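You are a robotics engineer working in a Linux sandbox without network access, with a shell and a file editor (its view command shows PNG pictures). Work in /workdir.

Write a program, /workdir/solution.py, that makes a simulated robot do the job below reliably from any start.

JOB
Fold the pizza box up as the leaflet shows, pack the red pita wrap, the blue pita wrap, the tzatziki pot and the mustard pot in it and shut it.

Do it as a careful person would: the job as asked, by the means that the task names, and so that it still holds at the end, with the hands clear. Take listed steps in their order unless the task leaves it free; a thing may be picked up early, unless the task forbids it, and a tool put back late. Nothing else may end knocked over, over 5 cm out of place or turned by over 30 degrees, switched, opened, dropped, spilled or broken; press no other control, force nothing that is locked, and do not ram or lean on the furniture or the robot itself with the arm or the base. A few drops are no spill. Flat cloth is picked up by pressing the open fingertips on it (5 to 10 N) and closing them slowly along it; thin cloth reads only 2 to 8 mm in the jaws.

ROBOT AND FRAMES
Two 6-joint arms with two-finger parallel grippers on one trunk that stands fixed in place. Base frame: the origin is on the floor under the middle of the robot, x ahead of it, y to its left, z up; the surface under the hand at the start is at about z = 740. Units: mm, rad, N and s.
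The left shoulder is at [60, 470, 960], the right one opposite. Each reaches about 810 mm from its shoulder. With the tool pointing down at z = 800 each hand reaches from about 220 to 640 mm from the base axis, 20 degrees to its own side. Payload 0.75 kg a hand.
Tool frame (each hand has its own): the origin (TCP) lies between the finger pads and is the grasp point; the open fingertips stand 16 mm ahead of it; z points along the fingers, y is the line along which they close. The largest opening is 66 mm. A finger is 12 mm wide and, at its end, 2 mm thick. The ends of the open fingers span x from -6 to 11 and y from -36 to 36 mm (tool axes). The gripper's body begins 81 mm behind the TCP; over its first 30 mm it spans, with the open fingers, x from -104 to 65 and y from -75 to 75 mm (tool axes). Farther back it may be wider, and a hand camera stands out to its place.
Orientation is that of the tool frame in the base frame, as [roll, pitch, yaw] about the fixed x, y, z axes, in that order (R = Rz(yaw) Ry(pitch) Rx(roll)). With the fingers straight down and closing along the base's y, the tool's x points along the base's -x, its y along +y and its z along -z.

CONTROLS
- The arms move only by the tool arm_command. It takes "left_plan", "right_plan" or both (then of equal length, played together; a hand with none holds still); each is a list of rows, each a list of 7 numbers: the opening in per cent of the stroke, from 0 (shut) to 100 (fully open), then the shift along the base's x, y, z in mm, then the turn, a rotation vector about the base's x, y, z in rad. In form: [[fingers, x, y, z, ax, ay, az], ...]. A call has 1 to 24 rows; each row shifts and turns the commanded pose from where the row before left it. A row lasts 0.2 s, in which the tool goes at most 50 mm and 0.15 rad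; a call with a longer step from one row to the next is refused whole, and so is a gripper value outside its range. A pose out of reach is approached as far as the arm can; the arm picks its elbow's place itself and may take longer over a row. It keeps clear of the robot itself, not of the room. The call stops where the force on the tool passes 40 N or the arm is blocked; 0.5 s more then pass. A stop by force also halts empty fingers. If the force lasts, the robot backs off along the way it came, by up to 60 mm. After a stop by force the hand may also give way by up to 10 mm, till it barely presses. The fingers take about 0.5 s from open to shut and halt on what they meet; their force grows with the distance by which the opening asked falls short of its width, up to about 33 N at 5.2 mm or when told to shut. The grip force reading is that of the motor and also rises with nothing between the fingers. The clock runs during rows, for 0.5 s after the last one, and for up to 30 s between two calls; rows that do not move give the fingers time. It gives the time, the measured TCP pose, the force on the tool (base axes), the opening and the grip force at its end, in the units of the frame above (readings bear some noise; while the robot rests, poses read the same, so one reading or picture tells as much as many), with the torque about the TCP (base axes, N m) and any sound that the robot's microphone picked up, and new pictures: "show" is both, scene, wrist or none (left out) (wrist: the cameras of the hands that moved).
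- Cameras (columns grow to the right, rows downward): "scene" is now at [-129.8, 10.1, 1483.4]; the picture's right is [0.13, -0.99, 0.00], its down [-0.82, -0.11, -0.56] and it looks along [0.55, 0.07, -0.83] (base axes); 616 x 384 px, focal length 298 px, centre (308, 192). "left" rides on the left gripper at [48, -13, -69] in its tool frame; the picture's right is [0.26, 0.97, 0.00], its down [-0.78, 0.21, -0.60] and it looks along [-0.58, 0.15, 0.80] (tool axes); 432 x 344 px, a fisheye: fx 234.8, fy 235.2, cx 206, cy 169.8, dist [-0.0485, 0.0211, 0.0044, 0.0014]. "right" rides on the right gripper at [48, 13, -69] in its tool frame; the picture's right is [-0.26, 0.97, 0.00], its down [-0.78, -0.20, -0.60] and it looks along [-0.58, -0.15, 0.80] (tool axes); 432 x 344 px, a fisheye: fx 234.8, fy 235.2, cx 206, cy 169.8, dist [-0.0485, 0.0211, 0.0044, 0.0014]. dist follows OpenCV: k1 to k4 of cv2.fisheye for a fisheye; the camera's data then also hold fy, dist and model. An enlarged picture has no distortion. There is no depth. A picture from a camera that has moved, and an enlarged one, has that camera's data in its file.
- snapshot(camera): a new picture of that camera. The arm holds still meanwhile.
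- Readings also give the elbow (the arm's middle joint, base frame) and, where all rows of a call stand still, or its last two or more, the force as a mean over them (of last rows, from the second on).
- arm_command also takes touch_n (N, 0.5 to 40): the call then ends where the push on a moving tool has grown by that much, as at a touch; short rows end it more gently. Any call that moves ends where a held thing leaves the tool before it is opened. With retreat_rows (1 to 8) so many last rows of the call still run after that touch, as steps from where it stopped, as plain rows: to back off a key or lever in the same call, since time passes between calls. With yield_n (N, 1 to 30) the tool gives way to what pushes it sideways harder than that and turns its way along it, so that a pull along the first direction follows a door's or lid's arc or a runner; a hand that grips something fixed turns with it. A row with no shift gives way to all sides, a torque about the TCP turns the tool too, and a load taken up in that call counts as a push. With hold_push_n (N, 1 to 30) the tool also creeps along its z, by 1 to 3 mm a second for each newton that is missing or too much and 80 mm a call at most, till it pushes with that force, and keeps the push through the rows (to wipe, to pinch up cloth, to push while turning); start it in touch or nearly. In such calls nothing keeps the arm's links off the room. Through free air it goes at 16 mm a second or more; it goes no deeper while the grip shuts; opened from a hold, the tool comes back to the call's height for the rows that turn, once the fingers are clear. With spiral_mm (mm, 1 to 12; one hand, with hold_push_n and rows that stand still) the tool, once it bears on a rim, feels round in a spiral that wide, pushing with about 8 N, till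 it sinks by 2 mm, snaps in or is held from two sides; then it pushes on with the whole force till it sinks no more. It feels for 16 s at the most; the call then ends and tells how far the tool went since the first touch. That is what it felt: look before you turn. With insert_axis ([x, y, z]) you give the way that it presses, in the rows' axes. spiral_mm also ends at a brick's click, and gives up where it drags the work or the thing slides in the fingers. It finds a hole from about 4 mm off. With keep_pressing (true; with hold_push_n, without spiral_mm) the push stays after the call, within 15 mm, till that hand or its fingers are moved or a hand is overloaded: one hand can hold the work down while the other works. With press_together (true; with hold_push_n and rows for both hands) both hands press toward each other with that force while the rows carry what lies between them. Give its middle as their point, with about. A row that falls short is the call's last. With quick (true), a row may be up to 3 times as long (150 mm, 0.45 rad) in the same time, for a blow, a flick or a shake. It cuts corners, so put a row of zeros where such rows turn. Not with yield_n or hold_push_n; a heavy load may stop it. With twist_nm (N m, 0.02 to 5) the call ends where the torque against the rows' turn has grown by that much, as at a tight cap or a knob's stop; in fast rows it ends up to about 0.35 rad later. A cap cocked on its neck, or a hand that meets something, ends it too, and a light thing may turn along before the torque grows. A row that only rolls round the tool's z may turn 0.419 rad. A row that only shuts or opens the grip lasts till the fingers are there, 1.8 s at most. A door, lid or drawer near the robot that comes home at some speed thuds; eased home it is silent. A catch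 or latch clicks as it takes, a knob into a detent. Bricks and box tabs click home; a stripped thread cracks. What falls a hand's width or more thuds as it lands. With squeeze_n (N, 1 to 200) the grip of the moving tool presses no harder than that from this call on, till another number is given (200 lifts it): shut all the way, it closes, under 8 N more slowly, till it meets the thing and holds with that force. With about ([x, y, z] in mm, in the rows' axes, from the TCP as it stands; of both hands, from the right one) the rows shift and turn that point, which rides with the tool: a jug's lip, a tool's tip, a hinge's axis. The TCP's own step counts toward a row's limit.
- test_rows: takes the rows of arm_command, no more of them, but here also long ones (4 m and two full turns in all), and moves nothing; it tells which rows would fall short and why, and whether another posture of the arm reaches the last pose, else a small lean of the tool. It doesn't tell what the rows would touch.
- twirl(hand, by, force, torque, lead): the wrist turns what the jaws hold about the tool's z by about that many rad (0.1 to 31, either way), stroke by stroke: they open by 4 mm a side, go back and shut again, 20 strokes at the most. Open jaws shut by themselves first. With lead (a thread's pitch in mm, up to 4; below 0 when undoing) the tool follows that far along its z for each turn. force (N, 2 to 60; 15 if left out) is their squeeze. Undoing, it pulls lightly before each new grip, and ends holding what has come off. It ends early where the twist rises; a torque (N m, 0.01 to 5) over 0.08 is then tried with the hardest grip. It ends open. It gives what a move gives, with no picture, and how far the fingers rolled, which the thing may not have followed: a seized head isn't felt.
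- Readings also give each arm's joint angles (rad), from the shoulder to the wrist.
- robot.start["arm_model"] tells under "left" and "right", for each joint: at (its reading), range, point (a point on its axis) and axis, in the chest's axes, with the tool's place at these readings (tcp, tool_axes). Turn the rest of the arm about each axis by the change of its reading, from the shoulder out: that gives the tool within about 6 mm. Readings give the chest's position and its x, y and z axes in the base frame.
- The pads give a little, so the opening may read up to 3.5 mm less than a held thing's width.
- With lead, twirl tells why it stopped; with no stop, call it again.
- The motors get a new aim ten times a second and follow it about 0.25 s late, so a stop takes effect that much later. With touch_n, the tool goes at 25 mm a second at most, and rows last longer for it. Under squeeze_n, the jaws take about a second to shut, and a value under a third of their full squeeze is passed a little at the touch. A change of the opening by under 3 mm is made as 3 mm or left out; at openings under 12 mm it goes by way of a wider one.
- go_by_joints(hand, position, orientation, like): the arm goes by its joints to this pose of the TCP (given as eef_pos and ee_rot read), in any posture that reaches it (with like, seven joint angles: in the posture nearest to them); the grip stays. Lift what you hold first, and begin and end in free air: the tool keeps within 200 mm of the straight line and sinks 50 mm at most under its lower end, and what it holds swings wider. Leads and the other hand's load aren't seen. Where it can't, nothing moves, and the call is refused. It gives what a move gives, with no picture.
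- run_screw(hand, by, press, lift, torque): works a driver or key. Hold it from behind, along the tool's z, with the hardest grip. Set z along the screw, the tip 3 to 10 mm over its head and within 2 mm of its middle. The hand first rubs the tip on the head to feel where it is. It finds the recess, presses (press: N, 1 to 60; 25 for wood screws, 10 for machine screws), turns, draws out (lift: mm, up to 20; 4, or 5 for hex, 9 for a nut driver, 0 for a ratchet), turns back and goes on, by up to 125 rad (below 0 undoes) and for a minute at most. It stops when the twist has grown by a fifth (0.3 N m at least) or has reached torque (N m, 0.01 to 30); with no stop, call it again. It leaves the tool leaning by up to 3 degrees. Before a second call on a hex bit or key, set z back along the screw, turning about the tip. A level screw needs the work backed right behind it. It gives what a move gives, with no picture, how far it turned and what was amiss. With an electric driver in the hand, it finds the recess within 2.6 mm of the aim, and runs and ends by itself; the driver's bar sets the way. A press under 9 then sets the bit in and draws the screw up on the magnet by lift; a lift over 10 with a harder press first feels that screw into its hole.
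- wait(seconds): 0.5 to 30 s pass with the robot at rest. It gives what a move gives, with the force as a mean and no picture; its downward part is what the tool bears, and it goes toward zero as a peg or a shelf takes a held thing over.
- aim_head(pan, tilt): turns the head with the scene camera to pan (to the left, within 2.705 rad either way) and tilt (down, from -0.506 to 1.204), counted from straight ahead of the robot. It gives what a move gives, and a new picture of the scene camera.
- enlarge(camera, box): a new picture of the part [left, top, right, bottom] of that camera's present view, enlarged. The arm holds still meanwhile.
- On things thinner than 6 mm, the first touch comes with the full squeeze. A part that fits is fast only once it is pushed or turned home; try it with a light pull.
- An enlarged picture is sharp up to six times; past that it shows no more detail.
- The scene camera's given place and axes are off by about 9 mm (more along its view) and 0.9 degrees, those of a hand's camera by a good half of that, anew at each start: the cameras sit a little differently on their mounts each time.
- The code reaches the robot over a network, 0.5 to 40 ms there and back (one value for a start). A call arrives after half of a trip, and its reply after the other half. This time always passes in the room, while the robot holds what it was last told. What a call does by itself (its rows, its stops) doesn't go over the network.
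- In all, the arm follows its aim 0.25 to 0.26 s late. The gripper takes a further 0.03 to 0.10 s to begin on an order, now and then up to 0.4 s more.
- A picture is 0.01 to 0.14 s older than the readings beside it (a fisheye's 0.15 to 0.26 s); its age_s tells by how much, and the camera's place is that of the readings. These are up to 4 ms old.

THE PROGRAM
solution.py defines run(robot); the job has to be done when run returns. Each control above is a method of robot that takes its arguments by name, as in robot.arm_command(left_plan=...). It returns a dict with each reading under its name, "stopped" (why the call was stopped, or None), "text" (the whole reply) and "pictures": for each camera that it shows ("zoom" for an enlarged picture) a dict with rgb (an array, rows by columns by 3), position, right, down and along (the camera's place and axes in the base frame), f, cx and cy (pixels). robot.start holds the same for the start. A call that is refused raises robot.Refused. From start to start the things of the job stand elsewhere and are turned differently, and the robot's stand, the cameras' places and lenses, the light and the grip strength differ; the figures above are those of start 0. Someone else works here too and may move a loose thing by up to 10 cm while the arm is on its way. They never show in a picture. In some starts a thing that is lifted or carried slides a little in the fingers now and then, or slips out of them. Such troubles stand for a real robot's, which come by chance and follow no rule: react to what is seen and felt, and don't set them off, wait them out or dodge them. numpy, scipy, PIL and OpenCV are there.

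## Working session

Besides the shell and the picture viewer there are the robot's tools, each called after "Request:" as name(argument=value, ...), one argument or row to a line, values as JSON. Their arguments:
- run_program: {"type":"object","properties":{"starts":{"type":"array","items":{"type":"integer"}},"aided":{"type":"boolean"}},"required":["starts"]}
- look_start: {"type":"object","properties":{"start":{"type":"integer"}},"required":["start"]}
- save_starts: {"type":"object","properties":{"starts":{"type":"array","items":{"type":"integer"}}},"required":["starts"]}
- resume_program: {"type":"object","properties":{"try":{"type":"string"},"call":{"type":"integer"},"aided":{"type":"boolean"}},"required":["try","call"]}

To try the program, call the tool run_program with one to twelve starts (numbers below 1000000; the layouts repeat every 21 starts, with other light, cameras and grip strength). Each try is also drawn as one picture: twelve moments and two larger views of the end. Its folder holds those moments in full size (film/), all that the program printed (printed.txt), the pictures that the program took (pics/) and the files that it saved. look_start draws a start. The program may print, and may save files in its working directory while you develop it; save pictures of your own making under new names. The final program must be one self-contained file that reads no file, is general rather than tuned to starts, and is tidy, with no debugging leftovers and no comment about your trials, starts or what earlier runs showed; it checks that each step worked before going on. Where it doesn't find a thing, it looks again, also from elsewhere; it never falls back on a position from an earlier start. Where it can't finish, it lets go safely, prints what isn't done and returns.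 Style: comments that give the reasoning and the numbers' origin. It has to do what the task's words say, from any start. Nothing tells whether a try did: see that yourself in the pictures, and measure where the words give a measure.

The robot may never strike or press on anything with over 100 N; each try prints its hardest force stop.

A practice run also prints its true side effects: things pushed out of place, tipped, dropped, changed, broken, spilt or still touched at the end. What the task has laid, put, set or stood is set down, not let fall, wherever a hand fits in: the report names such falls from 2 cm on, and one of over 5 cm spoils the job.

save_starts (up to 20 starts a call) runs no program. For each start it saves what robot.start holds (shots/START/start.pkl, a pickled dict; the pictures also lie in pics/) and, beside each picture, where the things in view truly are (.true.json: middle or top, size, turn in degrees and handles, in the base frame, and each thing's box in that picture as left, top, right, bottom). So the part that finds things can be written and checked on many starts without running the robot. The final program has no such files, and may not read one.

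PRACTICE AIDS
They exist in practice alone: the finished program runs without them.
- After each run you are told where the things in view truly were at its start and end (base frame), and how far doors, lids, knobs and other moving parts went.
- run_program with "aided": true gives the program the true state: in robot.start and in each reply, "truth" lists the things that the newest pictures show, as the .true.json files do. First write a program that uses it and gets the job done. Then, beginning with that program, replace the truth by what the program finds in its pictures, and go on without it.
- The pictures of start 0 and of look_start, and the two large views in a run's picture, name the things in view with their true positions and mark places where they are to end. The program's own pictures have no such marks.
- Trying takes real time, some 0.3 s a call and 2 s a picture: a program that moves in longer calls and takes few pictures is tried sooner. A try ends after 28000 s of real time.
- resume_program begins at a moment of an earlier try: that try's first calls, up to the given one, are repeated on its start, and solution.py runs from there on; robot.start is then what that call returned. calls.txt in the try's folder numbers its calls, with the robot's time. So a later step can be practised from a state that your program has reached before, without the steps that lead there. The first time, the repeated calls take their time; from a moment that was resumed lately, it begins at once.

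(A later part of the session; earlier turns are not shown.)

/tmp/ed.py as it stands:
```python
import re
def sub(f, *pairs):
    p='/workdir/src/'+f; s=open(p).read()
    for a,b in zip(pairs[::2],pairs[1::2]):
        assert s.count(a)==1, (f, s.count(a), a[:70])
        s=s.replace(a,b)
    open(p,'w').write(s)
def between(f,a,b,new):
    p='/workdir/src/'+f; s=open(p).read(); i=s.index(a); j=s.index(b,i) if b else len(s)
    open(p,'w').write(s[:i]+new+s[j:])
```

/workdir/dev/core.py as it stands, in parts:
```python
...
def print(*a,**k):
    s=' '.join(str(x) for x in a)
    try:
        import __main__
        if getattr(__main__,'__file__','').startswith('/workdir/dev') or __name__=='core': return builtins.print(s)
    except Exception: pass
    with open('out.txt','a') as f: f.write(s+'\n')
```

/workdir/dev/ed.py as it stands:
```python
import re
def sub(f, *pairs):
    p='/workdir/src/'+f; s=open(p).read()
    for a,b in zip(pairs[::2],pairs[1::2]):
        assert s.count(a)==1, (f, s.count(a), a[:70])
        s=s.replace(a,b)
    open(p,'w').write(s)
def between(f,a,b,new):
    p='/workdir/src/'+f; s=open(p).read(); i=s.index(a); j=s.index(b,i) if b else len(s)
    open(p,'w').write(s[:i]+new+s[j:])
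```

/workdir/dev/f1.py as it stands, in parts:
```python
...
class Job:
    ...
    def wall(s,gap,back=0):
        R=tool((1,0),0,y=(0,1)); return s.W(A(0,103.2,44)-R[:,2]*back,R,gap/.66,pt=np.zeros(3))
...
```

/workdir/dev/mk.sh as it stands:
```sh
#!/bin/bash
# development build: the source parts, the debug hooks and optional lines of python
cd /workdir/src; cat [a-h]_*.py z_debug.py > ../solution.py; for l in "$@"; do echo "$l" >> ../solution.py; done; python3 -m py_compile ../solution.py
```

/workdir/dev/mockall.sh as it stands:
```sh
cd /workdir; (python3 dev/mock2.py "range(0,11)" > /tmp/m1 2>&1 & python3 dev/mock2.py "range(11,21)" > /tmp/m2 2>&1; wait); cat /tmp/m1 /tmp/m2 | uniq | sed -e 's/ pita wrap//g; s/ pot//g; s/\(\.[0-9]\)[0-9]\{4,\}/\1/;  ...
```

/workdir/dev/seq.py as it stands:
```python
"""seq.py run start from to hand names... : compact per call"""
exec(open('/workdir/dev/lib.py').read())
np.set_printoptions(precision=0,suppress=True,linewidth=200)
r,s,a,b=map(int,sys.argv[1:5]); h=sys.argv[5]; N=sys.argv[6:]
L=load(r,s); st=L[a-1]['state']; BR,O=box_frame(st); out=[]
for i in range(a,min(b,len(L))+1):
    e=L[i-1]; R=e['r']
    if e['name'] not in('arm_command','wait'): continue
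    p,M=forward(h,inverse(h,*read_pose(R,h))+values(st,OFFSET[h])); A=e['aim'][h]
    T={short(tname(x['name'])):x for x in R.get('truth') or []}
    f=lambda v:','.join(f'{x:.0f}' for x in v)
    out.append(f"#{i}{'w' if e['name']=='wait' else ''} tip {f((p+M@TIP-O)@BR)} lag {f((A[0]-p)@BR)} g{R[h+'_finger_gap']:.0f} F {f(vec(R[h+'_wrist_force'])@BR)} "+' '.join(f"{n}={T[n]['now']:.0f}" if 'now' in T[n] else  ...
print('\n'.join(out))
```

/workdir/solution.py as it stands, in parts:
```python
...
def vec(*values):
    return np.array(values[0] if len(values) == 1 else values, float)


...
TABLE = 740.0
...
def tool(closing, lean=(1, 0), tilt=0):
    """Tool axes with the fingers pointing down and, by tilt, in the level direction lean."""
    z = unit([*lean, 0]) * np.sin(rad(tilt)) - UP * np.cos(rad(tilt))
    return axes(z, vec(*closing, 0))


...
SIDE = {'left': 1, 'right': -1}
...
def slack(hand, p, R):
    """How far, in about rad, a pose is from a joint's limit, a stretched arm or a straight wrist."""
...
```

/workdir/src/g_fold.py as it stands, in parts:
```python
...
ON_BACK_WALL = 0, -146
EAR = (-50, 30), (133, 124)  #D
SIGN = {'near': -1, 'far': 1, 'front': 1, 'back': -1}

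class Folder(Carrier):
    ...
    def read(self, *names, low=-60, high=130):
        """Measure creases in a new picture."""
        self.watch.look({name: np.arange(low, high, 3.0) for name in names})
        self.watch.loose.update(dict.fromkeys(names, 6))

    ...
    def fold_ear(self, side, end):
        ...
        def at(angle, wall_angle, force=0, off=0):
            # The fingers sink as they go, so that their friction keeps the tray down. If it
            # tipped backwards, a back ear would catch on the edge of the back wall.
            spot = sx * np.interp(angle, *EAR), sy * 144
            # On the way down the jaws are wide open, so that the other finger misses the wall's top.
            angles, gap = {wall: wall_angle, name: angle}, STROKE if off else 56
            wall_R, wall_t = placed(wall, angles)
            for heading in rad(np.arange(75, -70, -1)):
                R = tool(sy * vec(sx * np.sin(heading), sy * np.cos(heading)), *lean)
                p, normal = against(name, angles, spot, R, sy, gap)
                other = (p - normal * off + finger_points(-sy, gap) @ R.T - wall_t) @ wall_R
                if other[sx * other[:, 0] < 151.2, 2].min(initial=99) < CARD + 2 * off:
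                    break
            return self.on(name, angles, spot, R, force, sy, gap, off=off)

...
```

```bash
cd /workdir; cat > /tmp/e4.py <<'EOF'
exec(open('/workdir/dev/ed.py').read())
G='g_fold.py'
sub(G,"EAR = (-50, 30), (133, 124)  #D\n","",
"""            # The fingers sink as they go, so that their friction keeps the tray down. If it
            # tipped backwards, a back ear would catch on the edge of the back wall.
            spot = sx * np.interp(angle, *EAR), sy * 144
""","""            # The finger sinks on a front ear and rises on a back ear, so that its friction never
            # tips the tray backwards; a back ear would then catch on the back wall's edge.
            spot = sx * np.interp(angle, (-50, 30), (133, 124) if end == 'front' else (120, 131)), sy * 144
""")
EOF
python3 /tmp/e4.py; bash dev/mk.sh "RESUME=('076_start45',318); UNTIL='fold the far back ear'"
```

```text
(no output)
```

Request:
resume_program(
  try="076_start45",
  call=318,
  aided=true,
)

```text
start 45: the program ran to its end; ended at 604 s after 43 calls; force stops 0; side effects: none; picture: runs/082_start45/film.png
truly, at the start (base frame, mm): pizza box middle [416.0, 186.0, 741.0], turned -169.0 degrees; red pita wrap middle [646.0, 367.0, 757.0], turned 71.0 degrees; pizza box inside top [417.0, 185.0, 743.0], turned -169.0 degrees; blue pita wrap middle [510.0, -303.0, 757.0], turned -10.0 degrees; tzatziki pot middle [302.0, 506.0, 756.0], turned -15.0 degrees; mustard pot middle [314.0, -262.0, 756.0], turned -121.0 degrees; pizza box wall top middle [385.0, 342.0, 741.0], turned to 0.0 degrees (shut 90.0, open 0.0); pizza box inner wall middle [380.0, 369.0, 741.0], turned to 0.0 degrees (shut 90.0, open 0.0); pizza box front wall middle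 [390.0, 315.0, 741.0], turned to -0.0 degrees (shut 90.0, open 0.0); pizza box right front ear middle [267.0, 291.0, 741.0], turned to -0.0 degrees (shut 90.0, open 0.0); pizza box right lid wing middle [353.0, -92.0, 741.0], turned to 0.0 degrees (shut 90.0, open 0.0); pizza box left front ear middle [514.0, 341.0, 741.0], turned to -0.0 degrees (shut 90.0, open 0.0); pizza box right side middle [293.0, 162.0, 741.0], turned to 0.0 degrees (shut 90.0, open 0.0); pizza box right back ear middle [318.0, 33.0, 741.0], turned to 0.0 degrees (shut 90.0, open 0.0); pizza box lid middle [467.0, -66.0, 741.0], turned to 0.0 degrees (shut 90.0, open 0.0); pizza box left side middle [540.0, 211.0, 741.0], turned to 0.0 degrees (shut 90.0, open 0.0)
truly, at the end (base frame, mm): pizza box middle [392.0, 142.0, 741.0], turned -178.0 degrees; red pita wrap middle [573.0, 432.0, 757.0], turned 90.0 degrees; pizza box inside top [393.0, 140.0, 743.0], turned -178.0 degrees; blue pita wrap middle [508.0, -393.0, 757.0], turned 90.0 degrees; tzatziki pot middle [302.0, 506.0, 756.0], turned -15.0 degrees; mustard pot middle [316.0, -392.0, 756.0], turned -121.0 degrees; pizza box inner wall middle [387.0, 328.0, 742.0], turned to -0.1 degrees (shut 90.0, open 0.0); pizza box wall top middle [388.0, 301.0, 742.0], turned to -0.1 degrees (shut 90.0, open 0.0); pizza box right front ear middle [314.0, 250.0, 768.0], turned to 75.5 degrees (shut 90.0, open 0.0); pizza box front wall middle [389.0, 273.0, 742.0], turned to 0.4 degrees (shut 90.0, open 0.0); pizza box left front ear middle [467.0, 253.0, 771.0], turned to 78.3 degrees (shut 90.0, open 0.0); pizza box lid flap middle [403.0, -237.0, 742.0], turned to 0.1 degrees (shut 90.0, open 0.0); pizza box right side middle [289.0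, 139.0, 766.0], turned to 86.0 degrees (shut 90.0, open 0.0); pizza box right lid wing middle [284.0, -122.0, 742.0], turned to 0.2 degrees (shut 90.0, open 0.0); pizza box left side middle [499.0, 145.0, 766.0], turned to 79.3 degrees (shut 90.0, open 0.0); pizza box lid middle [400.0, -115.0, 741.0], turned to -0.0 degrees (shut 90.0, open 0.0)
truly, parts that move: pizza box wall top turns from 90 (shut) to 0 (open) degrees: 0 at the start, -0.1 to 0 on the way, -0.1 at the end; pizza box inner wall turns from 90 (shut) to 0 (open) degrees: 0 at the start, -0.1 to 0 on the way, -0.1 at the end; pizza box front wall turns from 90 (shut) to 0 (open) degrees: -0 at the start, -0 to 0.5 on the way, 0.4 at the end; pizza box right front ear turns from 90 (shut) to 0 (open) degrees: -0 at the start, -0 to 75.6 on the way, 75.5 at the end; pizza box right lid wing turns from 90 (shut) to 0 (open) degrees: 0 at the start, 0 to 0.2 on the way, 0.2 at the end; pizza box left front ear turns from 90 (shut) to 0 (open) degrees: -0 at the start, -0 to 78.4 on the way, 78.3 at the end; pizza box right side turns from 90 (shut) to 0 (open) degrees: 0 at the start, 0 to 88.2 on the way, 86 at the end; pizza box right back ear turns from 90 (shut) to 0 (open) degrees: 0 at the start, -41 to 151.7 on the way, 89.8 at the end
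```

```bash
cd /workdir; cut -c1-260 runs/082_start45/out.txt | grep -v " look " | head -40; python3 dev/seq.py 82 45 328 336 left NBear Bwall Pbox Nside; python3 dev/seq.py 82 45 348 356 left FBear Bwall Pbox Fside; bash dev/mockall.sh
```

```text
#318 508s == fold the near back ear
#320 508s  look! [395.3 146.5   1.6] q=0.95 [ 0.3  0.5 -0.4] NBear=-40/-41
#333 534s ear near back ear from -49 86 lag=[-1.4 -0.1  0.7] NBear=152
#340 556s  look! [394.  144.5   1.5] q=0.99 [ 1.   0.5 -0.5] NBear=90
#340 556s == fold the far back ear
#342 556s  look! [394.  144.5   1.5] q=0.99 [ 1.   0.5 -0.5] FBear=-46
#351 572s landed ('left', array([-1.8,  2.3, -7.5]))
#354 582s ear far back ear from -56 81 lag=[-0.2 -3.2  7.2] FBear=152
#361 604s  look! [393.1 142.2   1.3] q=0.99 [ 1.1  0.2 -0.7] FBear=90
#328 tip -118,-107,111 lag 2,1,3 g66 F -2,6,-0 NBear=-41 Bwall=-0 Pbox=394,145,742/-178t0 Nside=83 
#329 tip -117,-108,37 lag 2,2,0 g66 F 0,-2,2 NBear=-41 Bwall=-0 Pbox=394,145,742/-178t0 Nside=83 
#330 tip -116,-105,21 lag 1,-1,1 g66 F 0,-1,2 NBear=-41 Bwall=-0 Pbox=394,145,742/-178t0 Nside=83 
#331 tip -78,-100,33 lag -5,55,0 g56 F 2,-8,-2 NBear=66 Bwall=-0 Pbox=394,145,742/-178t0 Nside=88 
#332 tip -82,-45,32 lag -1,-0,1 g56 F 3,-7,-3 NBear=152 Bwall=-0 Pbox=394,145,742/-178t0 Nside=87 
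#334w tip -82,-44,33 lag -1,-1,0 g56 F 2,-4,-2 NBear=152 Bwall=-0 Pbox=393,144,742/-178t0 Nside=86 
#335 tip -71,-95,26 lag 0,-2,2 g56 F -3,5,1 NBear=90 Bwall=-0 Pbox=393,144,742/-178t0 Nside=86 
#336 tip -71,-96,87 lag 0,-1,0 g56 F -0,0,-3 NBear=90 Bwall=-0 Pbox=393,144,742/-178t0 Nside=86 
#349 tip 120,-102,114 lag -4,-3,1 g66 F -7,6,-0 FBear=-44 Bwall=-0 Pbox=393,143,741/-178t0 Fside=84 
#350 tip 118,-104,20 lag -1,-1,0 g66 F 0,-0,2 FBear=-44 Bwall=-0 Pbox=393,143,742/-178t0 Fside=84 
#351 tip 118,-107,12 lag -2,2,-8 g66 F -5,6,7 FBear=-44 Bwall=0 Pbox=393,143,741/-178t0 Fside=84 
#352 tip 82,-112,18 lag 4,67,7 g56 F 5,-7,-2 FBear=66 Bwall=-0 Pbox=393,142,741/-178t0 Fside=82 
#353 tip 86,-42,19 lag -0,-3,7 g56 F 4,-4,-4 FBear=152 Bwall=-0 Pbox=393,142,742/-178t0 Fside=79 
#355w tip 87,-42,20 lag -0,-4,6 g56 F 2,-4,-2 FBear=153 Bwall=-0 Pbox=393,142,742/-178t0 Fside=79 
#356 tip 73,-103,14 lag 2,-4,7 g56 F -4,6,1 FBear=90 Bwall=-0 Pbox=393,142,741/-178t0 Fside=79 
0
1
2
3
4
5
6
7
8
9
10
11
12
13
14
15
16
17
18
19
20;
```

```bash
cd /workdir; python3 - <<'EOF'
exec(open('/workdir/dev/ed.py').read())
sub('g_fold.py',"np.interp(angle, (-50, 30), (133, 124) if end == 'front' else (120, 131))","np.interp(angle, (-50, 10, 60), (133, 126, 124) if end == 'front' else (129, 136, 126))")
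EOF
cat dev/mock2.py; head -5 /tmp/m1
```

```text
"""dry run of solution.py on a perfect fake robot"""
import sys,pickle,types,time,os
os.chdir('/tmp'); src=open('/workdir/solution.py').read(); exec(src)
LAY=pickle.load(open('/workdir/dev/lay.pkl','rb'))
def record(*a): pass
V=len(sys.argv)>2
def note(arms,*a,quiet=False):
    if a[0] in ('==',): G['step']=a[1]
    if a[0]=='SETBACK' or (V and a[0]=='aside') or (a[0]==' wrist' and (V or abs(a[3][0])>25 or a[3][1] or a[4]<150)): print('  ',*a[:5])
peek=wrist_check=truth_of=angles=lambda *a:''
dump=mark=lambda *a:None
G={}
class R_:
    Refused=KeyError
    start=pickle.load(open('/workdir/shots/0/start.pkl','rb'))
def call(self,control,**k):
    G['calls']+=1; G['t']+=.5+.2*max([len(v) for n,v in k.items() if n.endswith('plan')]+[0])+k.get('seconds',0); self.clicks=2*(G['step']=='latch the tabs'); return {'stopped':None,'text':''}
Arms.call=call
_pose=Arms.pose; Arms.pose=lambda s,h:_pose(s,h) if s.aim[h].p is None else s.aim[h][:2]
Arms.gap=lambda s,h:(45 if G.get('job') and G['job'].arms.carried else max(s.aim[h].gap,{'pry':55,'grip_wall':8}.get(sys._getframe(1).f_code.co_name,0))) if h in s.aim else 66
_rows=Arms.rows_to
def rows_to(s,h,goal,n):
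    r=_rows(s,h,goal,n); o='left' if h=='right' else 'right'; a=s.aim[o]
    pts=vec([HAND_CORNERS[i]*(1-k)+HAND_CORNERS[j]*k for i in range(21) for j in range(i+1) for k in (0,.5)])@a.R.T+a.p
    J=G['job']; things=[put_at(whole(n),p) for n,p in J.places.items() if not (G['step'].endswith(n) or G['step']=='make room')]
    w=G['worst'].setdefault(G['step'],[9,99,True,99]); w[0]=min(w[0],slack(h,goal.p,goal.R)); w[1]=min(w[1],hand_clearance(goal,pts)); w[2]&=bool(min(surroundings(goal.p,goal.R))>0)
    if things: w[3]=min(w[3],hand_clearance(goal,np.vstack(things)))
    return r
Arms.rows_to=rows_to
def look(s,creases=(),**k):
    if sys._getframe(1).f_code.co_name=='drag':
        f=sys._getframe(1).f_locals; P=f['place']
        if 'share' in f and f['longest']>=5: k=.2*f['share']/(1-.8*f['share']); s.state.update(zip(('x','y','yaw'),(1-k)*values(s.state,('x','y','yaw'))+k*vec(P.x,P.y,0)))
    for n in creases: s.state[n]=max(s.state.get(n,0),35 if sys._getframe(2).f_code.co_name=='pry' else 0)
Watch.look=look; Watch.turn_head=lambda *a:None; Watch.table=lambda *a:None; Watch.from_hand=lambda *a:types.SimpleNamespace(balance=lambda w:0)
def survey(s): b=G['L']['pizza box']; s.state.update(x=b['centre'][0],y=b['centre'][1],yaw=b['yaw']%360-180)
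Watch.survey=survey
def find(s,n,o): t=G['L'][n]; s.places.setdefault(n,vec(*t['centre'][:2],t['yaw']+90))
Carrier.find=find; spot_thing=lambda *a:None; fit_thing=lambda p,s,n,near,yaws:(vec(*near,yaws[0]),1); table_white=lambda *a:0
def table_top(*a): return filled([to_cells(vec((235,-515),(800,-515),(800,650),(235,650)))],MAP_SIZE)
_init=Folder.__init__
def init(s,r): G['job']=None; _init(s,r); G['job']=s
Folder.__init__=init
for k in eval(sys.argv[1]):
    G.update(L=LAY[k],calls=0,t=0,worst={},step='start'); t0=time.time(); print(k); run(R_())
    for n,w in G['worst'].items():
        if V or w[0]<.02 or w[1]<8 or not w[2] or w[3]<2: print(f'     {n}: slack {w[0]:.2f} hands {w[1]:.0f} clear {w[2]} things {w[3]:.0f}')
    if V: print('   calls',G['calls'],'t',round(G['t']),'cpu',round(time.time()-t0))
0
1
2
3
4
```

```bash
cd /workdir; sed -i "s/35 if sys._getframe(2).f_code.co_name=='pry' else 0/{'pry':35,'front_holds':90}.get(sys._getframe(2).f_code.co_name,0)/" dev/mock2.py; bash dev/mk.sh; time bash dev/mockall.sh; python3 - <<'EOF'
import os
os.chdir('/tmp'); exec(open('/workdir/solution.py').read())
for hand, x, y in product(SIDE, (330, 470), (450, 150)): print(hand,x,y,round(slack(hand,vec(x, y * SIDE[hand], TABLE + 220), tool((0, 1))),2))
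EOF
```

```text
0; wrist red left (10, -15) 93.0; lift the near side: slack 0.33 clear False; shut the lid: slack 0.22 hands 3 things 15
1; wrist red left (-25, -15) 49.5; make room: slack 0.09 clear False things 99; lift the near side: slack 0.36 clear False; shut the lid: slack 0.22 hands 3 things 15
2; wrist red left (0, -20) 67.4; lift the near side: slack 0.33 clear False; shut the lid: slack 0.22 hands 3 things 15
3; lift the near side: slack 0.33 clear False; shut the lid: slack 0.22 hands 3 things 15
4; lift the near side: slack 0.33 clear False; shut the lid: slack 0.22 hands 3 things 15
5; lift the near side: slack 0.33 clear False; shut the lid: slack 0.22 hands 3 things 15
6; lift the near side: slack 0.33 clear False; shut the lid: slack 0.22 hands 3 things 15
7; lift the near side: slack 0.33 clear False; shut the lid: slack 0.22 hands 3 things 15
8; wrist blue right (20, 0) 146.3; lift the near side: slack 0.33 clear False; shut the lid: slack 0.22 hands 3 things 15
9; lift the near side: slack 0.33 clear False; shut the lid: slack 0.22 hands 3 things 15
10; wrist tzatziki left (45, 0) 178.0; lift the near side: slack 0.33 clear False; pack the tzatziki: slack 0.12 clear False things 21; shut the lid: slack 0.22 hands 3 things 15
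11; lift the near side: slack 0.34 clear False; pack the mustard: slack 0.12 clear False things 12; shut the lid: slack 0.22 hands 3 things 15
12; wrist red left (10, 5) 159.8; lift the near side: slack 0.33 clear False; pack the mustard: slack 0.12 clear False things 12; shut the lid: slack 0.22 hands 3 things 15
13; lift the near side: slack 0.33 clear False; shut the lid: slack 0.22 hands 3 things 15
14; lift the near side: slack 0.33 clear False; shut the lid: slack 0.22 hands 3 things 15
15; lift the near side: slack 0.33 clear False; shut the lid: slack 0.22 hands 3 things 15
16; lift the near side: slack 0.33 clear False; shut the lid: slack 0.22 hands 3 things 15
17; lift the near side: slack 0.33 clear False; shut the lid: slack 0.22 hands 3 things 15
18; lift the near side: slack 0.33 clear False; shut the lid: slack 0.22 hands 3 things 15
19; wrist blue right (-30, -20) -84.9; lift the near side: slack 0.33 clear False; pack the blue: slack 0.06 clear False things 10; shut the lid: slack 0.22 hands 3 things 15
20; lift the near side: slack 0.33 clear False; shut the lid: slack 0.22 hands 3 things 15;
left 330 450 0.95
left 330 150 0.84
left 470 450 0.89
left 470 150 0.22
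right 330 450 0.95
right 330 150 0.84
right 470 450 0.89
right 470 150 0.22
real	4m11.145s
user	6m51.632s
sys	0m0.247s
```

Request:
run_program(
  starts=[63,64,65,69,70,71,73,74,77,78,79,82],
  aided=true,
)

```text
start 63: the program ran to its end; ended at 1018 s after 627 calls; force stops 0; side effects: none; picture: runs/083_start63/film.png
truly, at the start (base frame, mm): pizza box middle [401.0, 93.0, 741.0], turned 143.0 degrees; red pita wrap middle [251.0, 479.0, 757.0], turned -18.0 degrees; pizza box inside top [400.0, 91.0, 743.0], turned 143.0 degrees; blue pita wrap middle [415.0, -390.0, 757.0], turned 120.0 degrees; tzatziki pot middle [436.0, 506.0, 756.0], turned -3.0 degrees; mustard pot middle [263.0, -275.0, 756.0], turned -131.0 degrees; pizza box inner wall middle [514.0, 241.0, 741.0], turned to 0.0 degrees (shut 90.0, open 0.0); pizza box right front ear middle [381.0, 274.0, 741.0], turned to 0.0 degrees (shut 90.0, open 0.0); pizza box wall top middle [497.0, 219.0, 741.0], turned to 0.0 degrees (shut 90.0, open 0.0); pizza box front wall middle [481.0, 197.0, 741.0], turned to -0.0 degrees (shut 90.0, open 0.0); pizza box back wall middle [322.0, -12.0, 741.0], turned to -0.0 degrees (shut 90.0, open 0.0); pizza box left back ear middle [423.0, -88.0, 741.0], turned to 0.0 degrees (shut 90.0, open 0.0); pizza box lid middle [246.0, -113.0, 741.0], turned to -0.0 degrees (shut 90.0, open 0.0); pizza box left lid wing middle [337.0, -186.0, 741.0], turned to 0.0 degrees (shut 90.0, open 0.0); pizza box left side middle [502.0, 16.0, 741.0], turned to 0.0 degrees (shut 90.0, open 0.0); pizza box right back ear middle [222.0, 64.0, 741.0], turned to 0.0 degrees (shut 90.0, open 0.0)
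truly, at the end (base frame, mm): pizza box middle [390.0, 146.0, 741.0], turned -178.0 degrees; red pita wrap middle [251.0, 479.0, 757.0], turned -18.0 degrees; pizza box inside top [390.0, 145.0, 743.0], turned -178.0 degrees; blue pita wrap middle [429.0, -391.0, 757.0], turned 91.0 degrees; tzatziki pot middle [440.0, 553.0, 756.0], turned -6.0 degrees; mustard pot middle [285.0, -394.0, 756.0], turned 125.0 degrees; pizza box wall top middle [385.0, 282.0, 783.0], turned to 56.3 degrees (shut 90.0, open 0.0); pizza box inner wall middle [386.0, 261.0, 799.0], turned to 39.3 degrees (shut 90.0, open 0.0); pizza box front wall middle [386.0, 268.0, 761.0], turned to 51.8 degrees (shut 90.0, open 0.0); pizza box right front ear middle [314.0, 249.0, 766.0], turned to 87.2 degrees (shut 90.0, open 0.0); pizza box left front ear middle [458.0, 254.0, 766.0], turned to 87.2 degrees (shut 90.0, open 0.0); pizza box lid flap middle [403.0, -232.0, 742.0], turned to 0.2 degrees (shut 90.0, open 0.0); pizza box right side middle [288.0, 143.0, 766.0], turned to 89.8 degrees (shut 90.0, open 0.0); pizza box right lid wing middle [283.0, -118.0, 742.0], turned to 0.2 degrees (shut 90.0, open 0.0); pizza box left side middle [491.0, 150.0, 766.0], turned to 89.8 degrees (shut 90.0, open 0.0); pizza box lid middle [399.0, -111.0, 742.0], turned to -0.1 degrees (shut 90.0, open 0.0)
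truly, parts that move: pizza box inner wall turns from 90 (shut) to 0 (open) degrees: 0 at the start, -0.3 to 69 on the way, 39.3 at the end; pizza box right front ear turns from 90 (shut) to 0 (open) degrees: 0 at the start, -76.9 to 128.7 on the way, 87.2 at the end; pizza box wall top turns from 90 (shut) to 0 (open) degrees: 0 at the start, -0.7 to 97.3 on the way, 56.3 at the end; pizza box front wall turns from 90 (shut) to 0 (open) degrees: -0 at the start, -0.2 to 90.6 on the way, 51.8 at the end; pizza box back wall turns from 90 (shut) to 0 (open) degrees: -0 at the start, -0 to 0.5 on the way, 0.1 at the end; pizza box left back ear turns from 90 (shut) to 0 (open) degrees: 0 at the start, -78.9 to 148.6 on the way, 87.3 at the end; pizza box lid turns from 90 (shut) to 0 (open) degrees: -0 at the start, -0.5 to -0 on the way, -0.1 at the end; pizza box left lid wing turns from 90 (shut) to 0 (open) degrees: 0 at the start, 0 to 0.3 on the way, 0.3 at the end
roll the front wall over: the tabs do not catch
roll the front wall over: the tabs do not catch
roll the front wall over: the tabs do not catch
roll the front wall over: the tabs do not catch
roll the front wall over: the tabs do not catch
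Not done: roll the front wall over, latch the tabs, fold the back wall, lift the lid flap, lift the far wing, lift the near wing, fold the far wing, fold the near wing, fold the lid flap, lower the tray, pack the red pita wrap, pack the blue pita wrap, pack the tzatziki pot, pack the mustard pot, shut the lid

start 64: the program ran to its end; ended at 992 s after 597 calls; force stops 0; side effects: none; picture: runs/083_start64/film.png
truly, at the start (base frame, mm): pizza box middle [468.0, 98.0, 741.0], turned 149.0 degrees; red pita wrap middle [672.0, 244.0, 757.0], turned 9.0 degrees; pizza box inside top [467.0, 96.0, 743.0], turned 149.0 degrees; blue pita wrap middle [317.0, -441.0, 757.0], turned 15.0 degrees; tzatziki pot middle [515.0, 508.0, 756.0], turned 150.0 degrees; mustard pot middle [538.0, -319.0, 756.0], turned -138.0 degrees; pizza box right side middle [360.0, 163.0, 741.0], turned to 0.0 degrees (shut 90.0, open 0.0); pizza box right front ear middle [428.0, 276.0, 741.0], turned to -0.0 degrees (shut 90.0, open 0.0); pizza box lid middle [334.0, -122.0, 741.0], turned to 0.0 degrees (shut 90.0, open 0.0); pizza box lid flap middle [271.0, -226.0, 741.0], turned to 0.0 degrees (shut 90.0, open 0.0); pizza box right lid wing middle [233.0, -65.0, 741.0], turned to 0.0 degrees (shut 90.0, open 0.0); pizza box left lid wing middle [432.0, -185.0, 741.0], turned to 0.0 degrees (shut 90.0, open 0.0); pizza box back wall middle [400.0, -14.0, 741.0], turned to -0.0 degrees (shut 90.0, open 0.0); pizza box front wall middle [536.0, 210.0, 741.0], turned to -0.0 degrees (shut 90.0, open 0.0); pizza box right back ear middle [292.0, 51.0, 741.0], turned to 0.0 degrees (shut 90.0, open 0.0); pizza box wall top middle [550.0, 234.0, 741.0],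 turned to 0.0 degrees (shut 90.0, open 0.0)
truly, at the end (base frame, mm): pizza box middle [391.0, 138.0, 742.0], turned -180.0 degrees; red pita wrap middle [568.0, 426.0, 757.0], turned 88.0 degrees; pizza box inside top [391.0, 136.0, 743.0], turned -180.0 degrees; blue pita wrap middle [317.0, -441.0, 757.0], turned 15.0 degrees; tzatziki pot middle [515.0, 508.0, 756.0], turned 150.0 degrees; mustard pot middle [544.0, -397.0, 756.0], turned -138.0 degrees; pizza box wall top middle [391.0, 273.0, 783.0], turned to 54.7 degrees (shut 90.0, open 0.0); light bulb middle [200.0, 670.0, 1060.0], turned 90.0 degrees; pizza box inner wall middle [391.0, 249.0, 793.0], turned to 57.9 degrees (shut 90.0, open 0.0); pizza box front wall middle [391.0, 259.0, 761.0], turned to 51.8 degrees (shut 90.0, open 0.0); pizza box right front ear middle [318.0, 242.0, 766.0], turned to 87.1 degrees (shut 90.0, open 0.0); pizza box lid flap middle [393.0, -241.0, 742.0], turned to 0.1 degrees (shut 90.0, open 0.0); pizza box left front ear middle [463.0, 243.0, 766.0], turned to 87.2 degrees (shut 90.0, open 0.0); pizza box right side middle [290.0, 137.0, 766.0], turned to 89.6 degrees (shut 90.0, open 0.0); pizza box right lid wing middle [276.0, -124.0, 742.0], turned to 0.1 degrees (shut 90.0, open 0.0); pizza box left side middle [493.0, 138.0, 766.0], turned to 89.8 degrees (shut 90.0, open 0.0)
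truly, parts that move: pizza box right side turns from 90 (shut) to 0 (open) degrees: 0 at the start, 0 to 159.4 on the way, 89.6 at the end; pizza box right front ear turns from 90 (shut) to 0 (open) degrees: -0 at the start, -74 to 131.2 on the way, 87.1 at the end; pizza box lid turns from 90 (shut) to 0 (open) degrees: 0 at the start, -0.5 to 0 on the way, 0 at the end; pizza box lid flap turns from 90 (shut) to 0 (open) degrees: 0 at the start, 0 to 0.2 on the way, 0.1 at the end; pizza box right lid wing turns from 90 (shut) to 0 (open) degrees: 0 at the start, 0 to 0.2 on the way, 0.1 at the end; pizza box left lid wing turns from 90 (shut) to 0 (open) degrees: 0 at the start, 0 to 0.2 on the way, 0.2 at the end; pizza box back wall turns from 90 (shut) to 0 (open) degrees: -0 at the start, -0 to 0.5 on the way, -0 at the end; pizza box front wall turns from 90 (shut) to 0 (open) degrees: -0 at the start, -0.2 to 90.6 on the way, 51.8 at the end
roll the front wall over: the tabs do not catch
roll the front wall over: the tabs do not catch
roll the front wall over: the tabs do not catch
roll the front wall over: the tabs do not catch
roll the front wall over: the tabs do not catch
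Not done: roll the front wall over, latch the tabs, fold the back wall, lift the lid flap, lift the far wing, lift the near wing, fold the far wing, fold the near wing, fold the lid flap, lower the tray, pack the red pita wrap, pack the blue pita wrap, pack the tzatziki pot, pack the mustard pot, shut the lid

start 65: the program ran to its end; ended at 1553 s after 910 calls; force stops 0; side effects: none; picture: runs/083_start65/film.png
truly, at the start (base frame, mm): pizza box middle [432.0, 38.0, 741.0], turned -176.0 degrees; red pita wrap middle [688.0, 358.0, 757.0], turned 0.0 degrees; pizza box inside top [432.0, 37.0, 743.0], turned -176.0 degrees; blue pita wrap middle [561.0, -422.0, 757.0], turned 117.0 degrees; tzatziki pot middle [402.0, 380.0, 756.0], turned 49.0 degrees; mustard pot middle [391.0, -440.0, 756.0], turned 33.0 degrees; pizza box right front ear middle [298.0, 163.0, 741.0], turned to -0.0 degrees (shut 90.0, open 0.0); pizza box right side middle [306.0, 31.0, 741.0], turned to 0.0 degrees (shut 90.0, open 0.0); pizza box front wall middle [424.0, 169.0, 741.0], turned to -0.0 degrees (shut 90.0, open 0.0); pizza box wall top middle [422.0, 197.0, 741.0], turned to -0.0 degrees (shut 90.0, open 0.0); pizza box right back ear middle [314.0, -100.0, 741.0], turned to 0.0 degrees (shut 90.0, open 0.0); pizza box inner wall middle [421.0, 224.0, 741.0], turned to 0.0 degrees (shut 90.0, open 0.0); pizza box right lid wing middle [332.0, -229.0, 741.0], turned to 0.0 degrees (shut 90.0, open 0.0); pizza box back wall middle [440.0, -93.0, 741.0], turned to -0.0 degrees (shut 90.0, open 0.0); pizza box lid middle [448.0, -219.0, 741.0], turned to 0.0 degrees (shut 90.0, open 0.0); pizza box left front ear middle [550.0, 178.0, 741.0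], turned to -0.0 degrees (shut 90.0, open 0.0)
truly, at the end (base frame, mm): pizza box middle [413.0, 96.0, 741.0], turned 179.0 degrees; red pita wrap middle [471.0, 104.0, 760.0], turned 0.0 degrees; blue pita wrap middle [362.0, 95.0, 760.0], turned 178.0 degrees; tzatziki pot middle [415.0, 138.0, 759.0], turned -168.0 degrees; light bulb middle [200.0, 670.0, 1060.0], turned 90.0 degrees; pizza box wall top middle [416.0, 200.0, 791.0], turned to 88.8 degrees (shut 90.0, open 0.0); pizza box front wall middle [416.0, 203.0, 766.0], turned to 89.4 degrees (shut 90.0, open 0.0); pizza box inner wall middle [415.0, 196.0, 767.0], turned to 90.4 degrees (shut 90.0, open 0.0); pizza box lid flap middle [415.0, 191.0, 764.0], turned to 85.5 degrees (shut 90.0, open 0.0); battery charger middle [370.0, 880.0, 839.0], turned -180.0 degrees; pizza box right side middle [312.0, 98.0, 766.0], turned to 89.6 degrees (shut 90.0, open 0.0); pizza box right lid wing middle [320.0, 94.0, 768.0], turned to 101.8 degrees (shut 90.0, open 0.0); pizza box lid middle [413.0, 89.0, 787.0], turned to 94.3 degrees (shut 90.0, open 0.0)
truly, parts that move: pizza box right front ear turns from 90 (shut) to 0 (open) degrees: -0 at the start, -65.1 to 128.2 on the way, 89.6 at the end; pizza box right side turns from 90 (shut) to 0 (open) degrees: 0 at the start, 0 to 156.7 on the way, 89.6 at the end; pizza box front wall turns from 90 (shut) to 0 (open) degrees: -0 at the start, -0.2 to 90.6 on the way, 89.4 at the end; pizza box wall top turns from 90 (shut) to 0 (open) degrees: -0 at the start, -0.1 to 97.7 on the way, 88.8 at the end; pizza box right back ear turns from 90 (shut) to 0 (open) degrees: 0 at the start, -65 to 147.7 on the way, 89.5 at the end; pizza box inner wall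 turns from 90 (shut) to 0 (open) degrees: 0 at the start, -1.3 to 102 on the way, 90.4 at the end; pizza box right lid wing turns from 90 (shut) to 0 (open) degrees: 0 at the start, 0 to 171.7 on the way, 101.8 at the end; pizza box back wall turns from 90 (shut) to 0 (open) degrees: -0 at the start, -0.5 to 91.5 on the way, 87.6 at the end
roll the front wall over: the tabs do not catch
roll the front wall over: the tabs do not catch
roll the front wall over: the tabs do not catch

start 69: the program ran to its end; ended at 1542 s after 902 calls; force stops 0; side effects: none; picture: runs/083_start69/film.png
truly, at the start (base frame, mm): pizza box middle [413.0, 148.0, 741.0], turned -171.0 degrees; red pita wrap middle [582.0, 474.0, 757.0], turned 47.0 degrees; pizza box inside top [413.0, 146.0, 743.0], turned -171.0 degrees; blue pita wrap middle [464.0, -488.0, 757.0], turned 110.0 degrees; tzatziki pot middle [393.0, 502.0, 756.0], turned 120.0 degrees; mustard pot middle [332.0, -329.0, 756.0], turned 72.0 degrees; pizza box front wall middle [393.0, 277.0, 741.0], turned to -0.0 degrees (shut 90.0, open 0.0); pizza box wall top middle [388.0, 305.0, 741.0], turned to 0.0 degrees (shut 90.0, open 0.0); pizza box right lid wing middle [337.0, -128.0, 741.0], turned to 0.0 degrees (shut 90.0, open 0.0); pizza box inner wall middle [384.0, 332.0, 741.0], turned to 0.0 degrees (shut 90.0, open 0.0); pizza box left front ear middle [517.0, 298.0, 741.0], turned to -0.0 degrees (shut 90.0, open 0.0); pizza box right back ear middle [308.0, -1.0, 741.0], turned to 0.0 degrees (shut 90.0, open 0.0); pizza box lid middle [452.0, -107.0, 741.0], turned to 0.0 degrees (shut 90.0, open 0.0); pizza box left side middle [537.0, 167.0, 741.0], turned to 0.0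 degrees (shut 90.0, open 0.0); pizza box right front ear middle [268.0, 259.0, 741.0], turned to -0.0 degrees (shut 90.0, open 0.0); pizza box right side middle [288.0, 128.0, 741.0], turned to 0.0 degrees (shut 90.0, open 0.0)
truly, at the end (base frame, mm): pizza box middle [409.0, 90.0, 741.0], turned -180.0 degrees; tzatziki pot middle [412.0, 132.0, 759.0], turned -76.0 degrees; light bulb middle [200.0, 670.0, 1060.0], turned 90.0 degrees; pizza box wall top middle [409.0, 193.0, 791.0], turned to 88.4 degrees (shut 90.0, open 0.0); pizza box front wall middle [409.0, 196.0, 766.0], turned to 89.4 degrees (shut 90.0, open 0.0); pizza box inner wall middle [409.0, 189.0, 767.0], turned to 90.7 degrees (shut 90.0, open 0.0); pizza box lid flap middle [409.0, 185.0, 764.0], turned to 85.5 degrees (shut 90.0, open 0.0); pizza box right side middle [308.0, 89.0, 766.0], turned to 89.6 degrees (shut 90.0, open 0.0); pizza box lid middle [409.0, 83.0, 787.0], turned to 94.3 degrees (shut 90.0, open 0.0); pizza box right lid wing middle [316.0, 85.0, 768.0], turned to 101.9 degrees (shut 90.0, open 0.0); battery charger middle [370.0, 880.0, 839.0], turned -180.0 degrees
truly, parts that move: pizza box front wall turns from 90 (shut) to 0 (open) degrees: -0 at the start, -0.2 to 90.6 on the way, 89.4 at the end; pizza box wall top turns from 90 (shut) to 0 (open) degrees: 0 at the start, -0.1 to 97.3 on the way, 88.4 at the end; pizza box right lid wing turns from 90 (shut) to 0 (open) degrees: 0 at the start, 0 to 172 on the way, 101.9 at the end; pizza box inner wall turns from 90 (shut) to 0 (open) degrees: 0 at the start, -0.1 to 109.6 on the way, 90.7 at the end; pizza box left front ear turns from 90 (shut) to 0 (open) degrees: -0 at the start, -78.9 to 136 on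 the way, 89.6 at the end; pizza box right back ear turns from 90 (shut) to 0 (open) degrees: 0 at the start, -72.5 to 150.1 on the way, 89.5 at the end; pizza box lid turns from 90 (shut) to 0 (open) degrees: 0 at the start, -1.9 to 94.3 on the way, 94.3 at the end; pizza box left side turns from 90 (shut) to 0 (open) degrees: 0 at the start, 0 to 161.4 on the way, 89.6 at the end
roll the front wall over: the tabs do not catch
roll the front wall over: the tabs do not catch
roll the front wall over: the tabs do not catch

start 70: the program ran to its end; ended at 1005 s after 598 calls; force stops 0; side effects: none; picture: runs/083_start70/film.png
truly, at the start (base frame, mm): pizza box middle [437.0, 201.0, 741.0], turned -180.0 degrees; red pita wrap middle [302.0, 510.0, 757.0], turned 10.0 degrees; pizza box inside top [437.0, 200.0, 743.0], turned -180.0 degrees; blue pita wrap middle [550.0, -340.0, 757.0], turned -33.0 degrees; tzatziki pot middle [401.0, 487.0, 756.0], turned -160.0 degrees; mustard pot middle [278.0, -373.0, 756.0], turned -106.0 degrees; pizza box right lid wing middle [321.0, -60.0, 741.0], turned to 0.0 degrees (shut 90.0, open 0.0); pizza box right back ear middle [311.0, 70.0, 741.0], turned to 0.0 degrees (shut 90.0, open 0.0); pizza box front wall middle [436.0, 333.0, 741.0], turned to -0.0 degrees (shut 90.0, open 0.0); pizza box right front ear middle [310.0, 333.0, 741.0], turned to -0.0 degrees (shut 90.0, open 0.0); pizza box wall top middle [436.0, 360.0, 741.0], turned to 0.0 degrees (shut 90.0, open 0.0); pizza box right side middle [311.0, 201.0, 741.0], turned to 0.0 degrees (shut 90.0, open 0.0); pizza box lid middle [437.0, -56.0, 741.0], turned to 0.0 degrees (shut 90.0, open 0.0); pizza box inner wall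 middle [436.0, 388.0, 741.0], turned to 0.0 degrees (shut 90.0, open 0.0); pizza box back wall middle [437.0, 70.0, 741.0], turned to -0.0 degrees (shut 90.0, open 0.0); pizza box left front ear middle [562.0, 334.0, 741.0], turned to -0.0 degrees (shut 90.0, open 0.0)
truly, at the end (base frame, mm): pizza box middle [400.0, 137.0, 741.0], turned -180.0 degrees; red pita wrap middle [302.0, 510.0, 757.0], turned 10.0 degrees; pizza box inside top [400.0, 136.0, 743.0], turned -180.0 degrees; blue pita wrap middle [547.0, -398.0, 757.0], turned -91.0 degrees; tzatziki pot middle [393.0, 545.0, 756.0], turned -162.0 degrees; mustard pot middle [288.0, -395.0, 756.0], turned -124.0 degrees; pizza box wall top middle [399.0, 273.0, 783.0], turned to 55.1 degrees (shut 90.0, open 0.0); pizza box inner wall middle [399.0, 251.0, 797.0], turned to 46.6 degrees (shut 90.0, open 0.0); pizza box front wall middle [399.0, 259.0, 761.0], turned to 51.7 degrees (shut 90.0, open 0.0); pizza box right front ear middle [327.0, 242.0, 766.0], turned to 86.9 degrees (shut 90.0, open 0.0); pizza box lid flap middle [403.0, -241.0, 742.0], turned to 0.1 degrees (shut 90.0, open 0.0); pizza box left front ear middle [472.0, 243.0, 766.0], turned to 87.2 degrees (shut 90.0, open 0.0); pizza box right side middle [298.0, 137.0, 766.0], turned to 89.5 degrees (shut 90.0, open 0.0); pizza box right lid wing middle [286.0, -124.0, 742.0], turned to 0.1 degrees (shut 90.0, open 0.0); pizza box left side middle [502.0, 138.0, 766.0], turned to 89.8 degrees (shut 90.0, open 0.0); pizza box lid middle [402.0, -120.0, 741.0], turned to -0.0 degrees (shut 90.0, open 0.0)
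truly, parts that move: pizza box right lid wing turns from 90 (shut) to 0 (open) degrees: 0 at the start, 0 to 0.1 on the way, 0.1 at the end; pizza box right back ear turns from 90 (shut) to 0 (open) degrees: 0 at the start, -69.4 to 147.1 on the way, 86.4 at the end; pizza box front wall turns from 90 (shut) to 0 (open) degrees: -0 at the start, -0.2 to 90.5 on the way, 51.7 at the end; pizza box right front ear turns from 90 (shut) to 0 (open) degrees: -0 at the start, -69.4 to 129.7 on the way, 86.9 at the end; pizza box wall top turns from 90 (shut) to 0 (open) degrees: 0 at the start, -0.7 to 97.4 on the way, 55.1 at the end; pizza box right side turns from 90 (shut) to 0 (open) degrees: 0 at the start, 0 to 158 on the way, 89.5 at the end; pizza box lid turns from 90 (shut) to 0 (open) degrees: 0 at the start, -0.5 to 0 on the way, -0 at the end; pizza box inner wall turns from 90 (shut) to 0 (open) degrees: 0 at the start, -0.4 to 80.9 on the way, 46.6 at the end
roll the front wall over: the tabs do not catch
roll the front wall over: the tabs do not catch
roll the front wall over: the tabs do not catch
roll the front wall over: the tabs do not catch
roll the front wall over: the tabs do not catch
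Not done: roll the front wall over, latch the tabs, fold the back wall, lift the lid flap, lift the far wing, lift the near wing, fold the far wing, fold the near wing, fold the lid flap, lower the tray, pack the red pita wrap, pack the blue pita wrap, pack the tzatziki pot, pack the mustard pot, shut the lid

start 71: the program ran to its end; ended at 1004 s after 608 calls; force stops 0; side effects: none; picture: runs/083_start71/film.png
truly, at the start (base frame, mm): pizza box middle [381.0, 212.0, 741.0], turned 171.0 degrees; red pita wrap middle [560.0, 547.0, 757.0], turned -91.0 degrees; pizza box inside top [381.0, 210.0, 743.0], turned 171.0 degrees; blue pita wrap middle [313.0, -349.0, 757.0], turned -155.0 degrees; tzatziki pot middle [415.0, 501.0, 756.0], turned 41.0 degrees; mustard pot middle [470.0, -366.0, 756.0], turned 80.0 degrees; pizza box lid middle [342.0, -42.0, 741.0], turned to 0.0 degrees (shut 90.0, open 0.0); pizza box right front ear middle [277.0, 362.0, 741.0], turned to -0.0 degrees (shut 90.0, open 0.0); pizza box left lid wing middle [456.0, -63.0, 741.0], turned to 0.0 degrees (shut 90.0, open 0.0); pizza box front wall middle [401.0, 342.0, 741.0], turned to -0.0 degrees (shut 90.0, open 0.0); pizza box wall top middle [405.0, 369.0, 741.0], turned to 0.0 degrees (shut 90.0, open 0.0); pizza box lid flap middle [323.0, -162.0, 741.0], turned to 0.0 degrees (shut 90.0, open 0.0); pizza box inner wall middle [410.0, 396.0, 741.0], turned to 0.0 degrees (shut 90.0, open 0.0); pizza box right lid wing middle [226.0, -28.0, 741.0], turned to 0.0 degrees (shut 90.0, open 0.0); pizza box back wall middle [361.0, 82.0, 741.0], turned to -0.0 degrees (shut 90.0, open 0.0); pizza box right side middle [256.0, 231.0, 741.0], turned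 to 0.0 degrees (shut 90.0, open 0.0)
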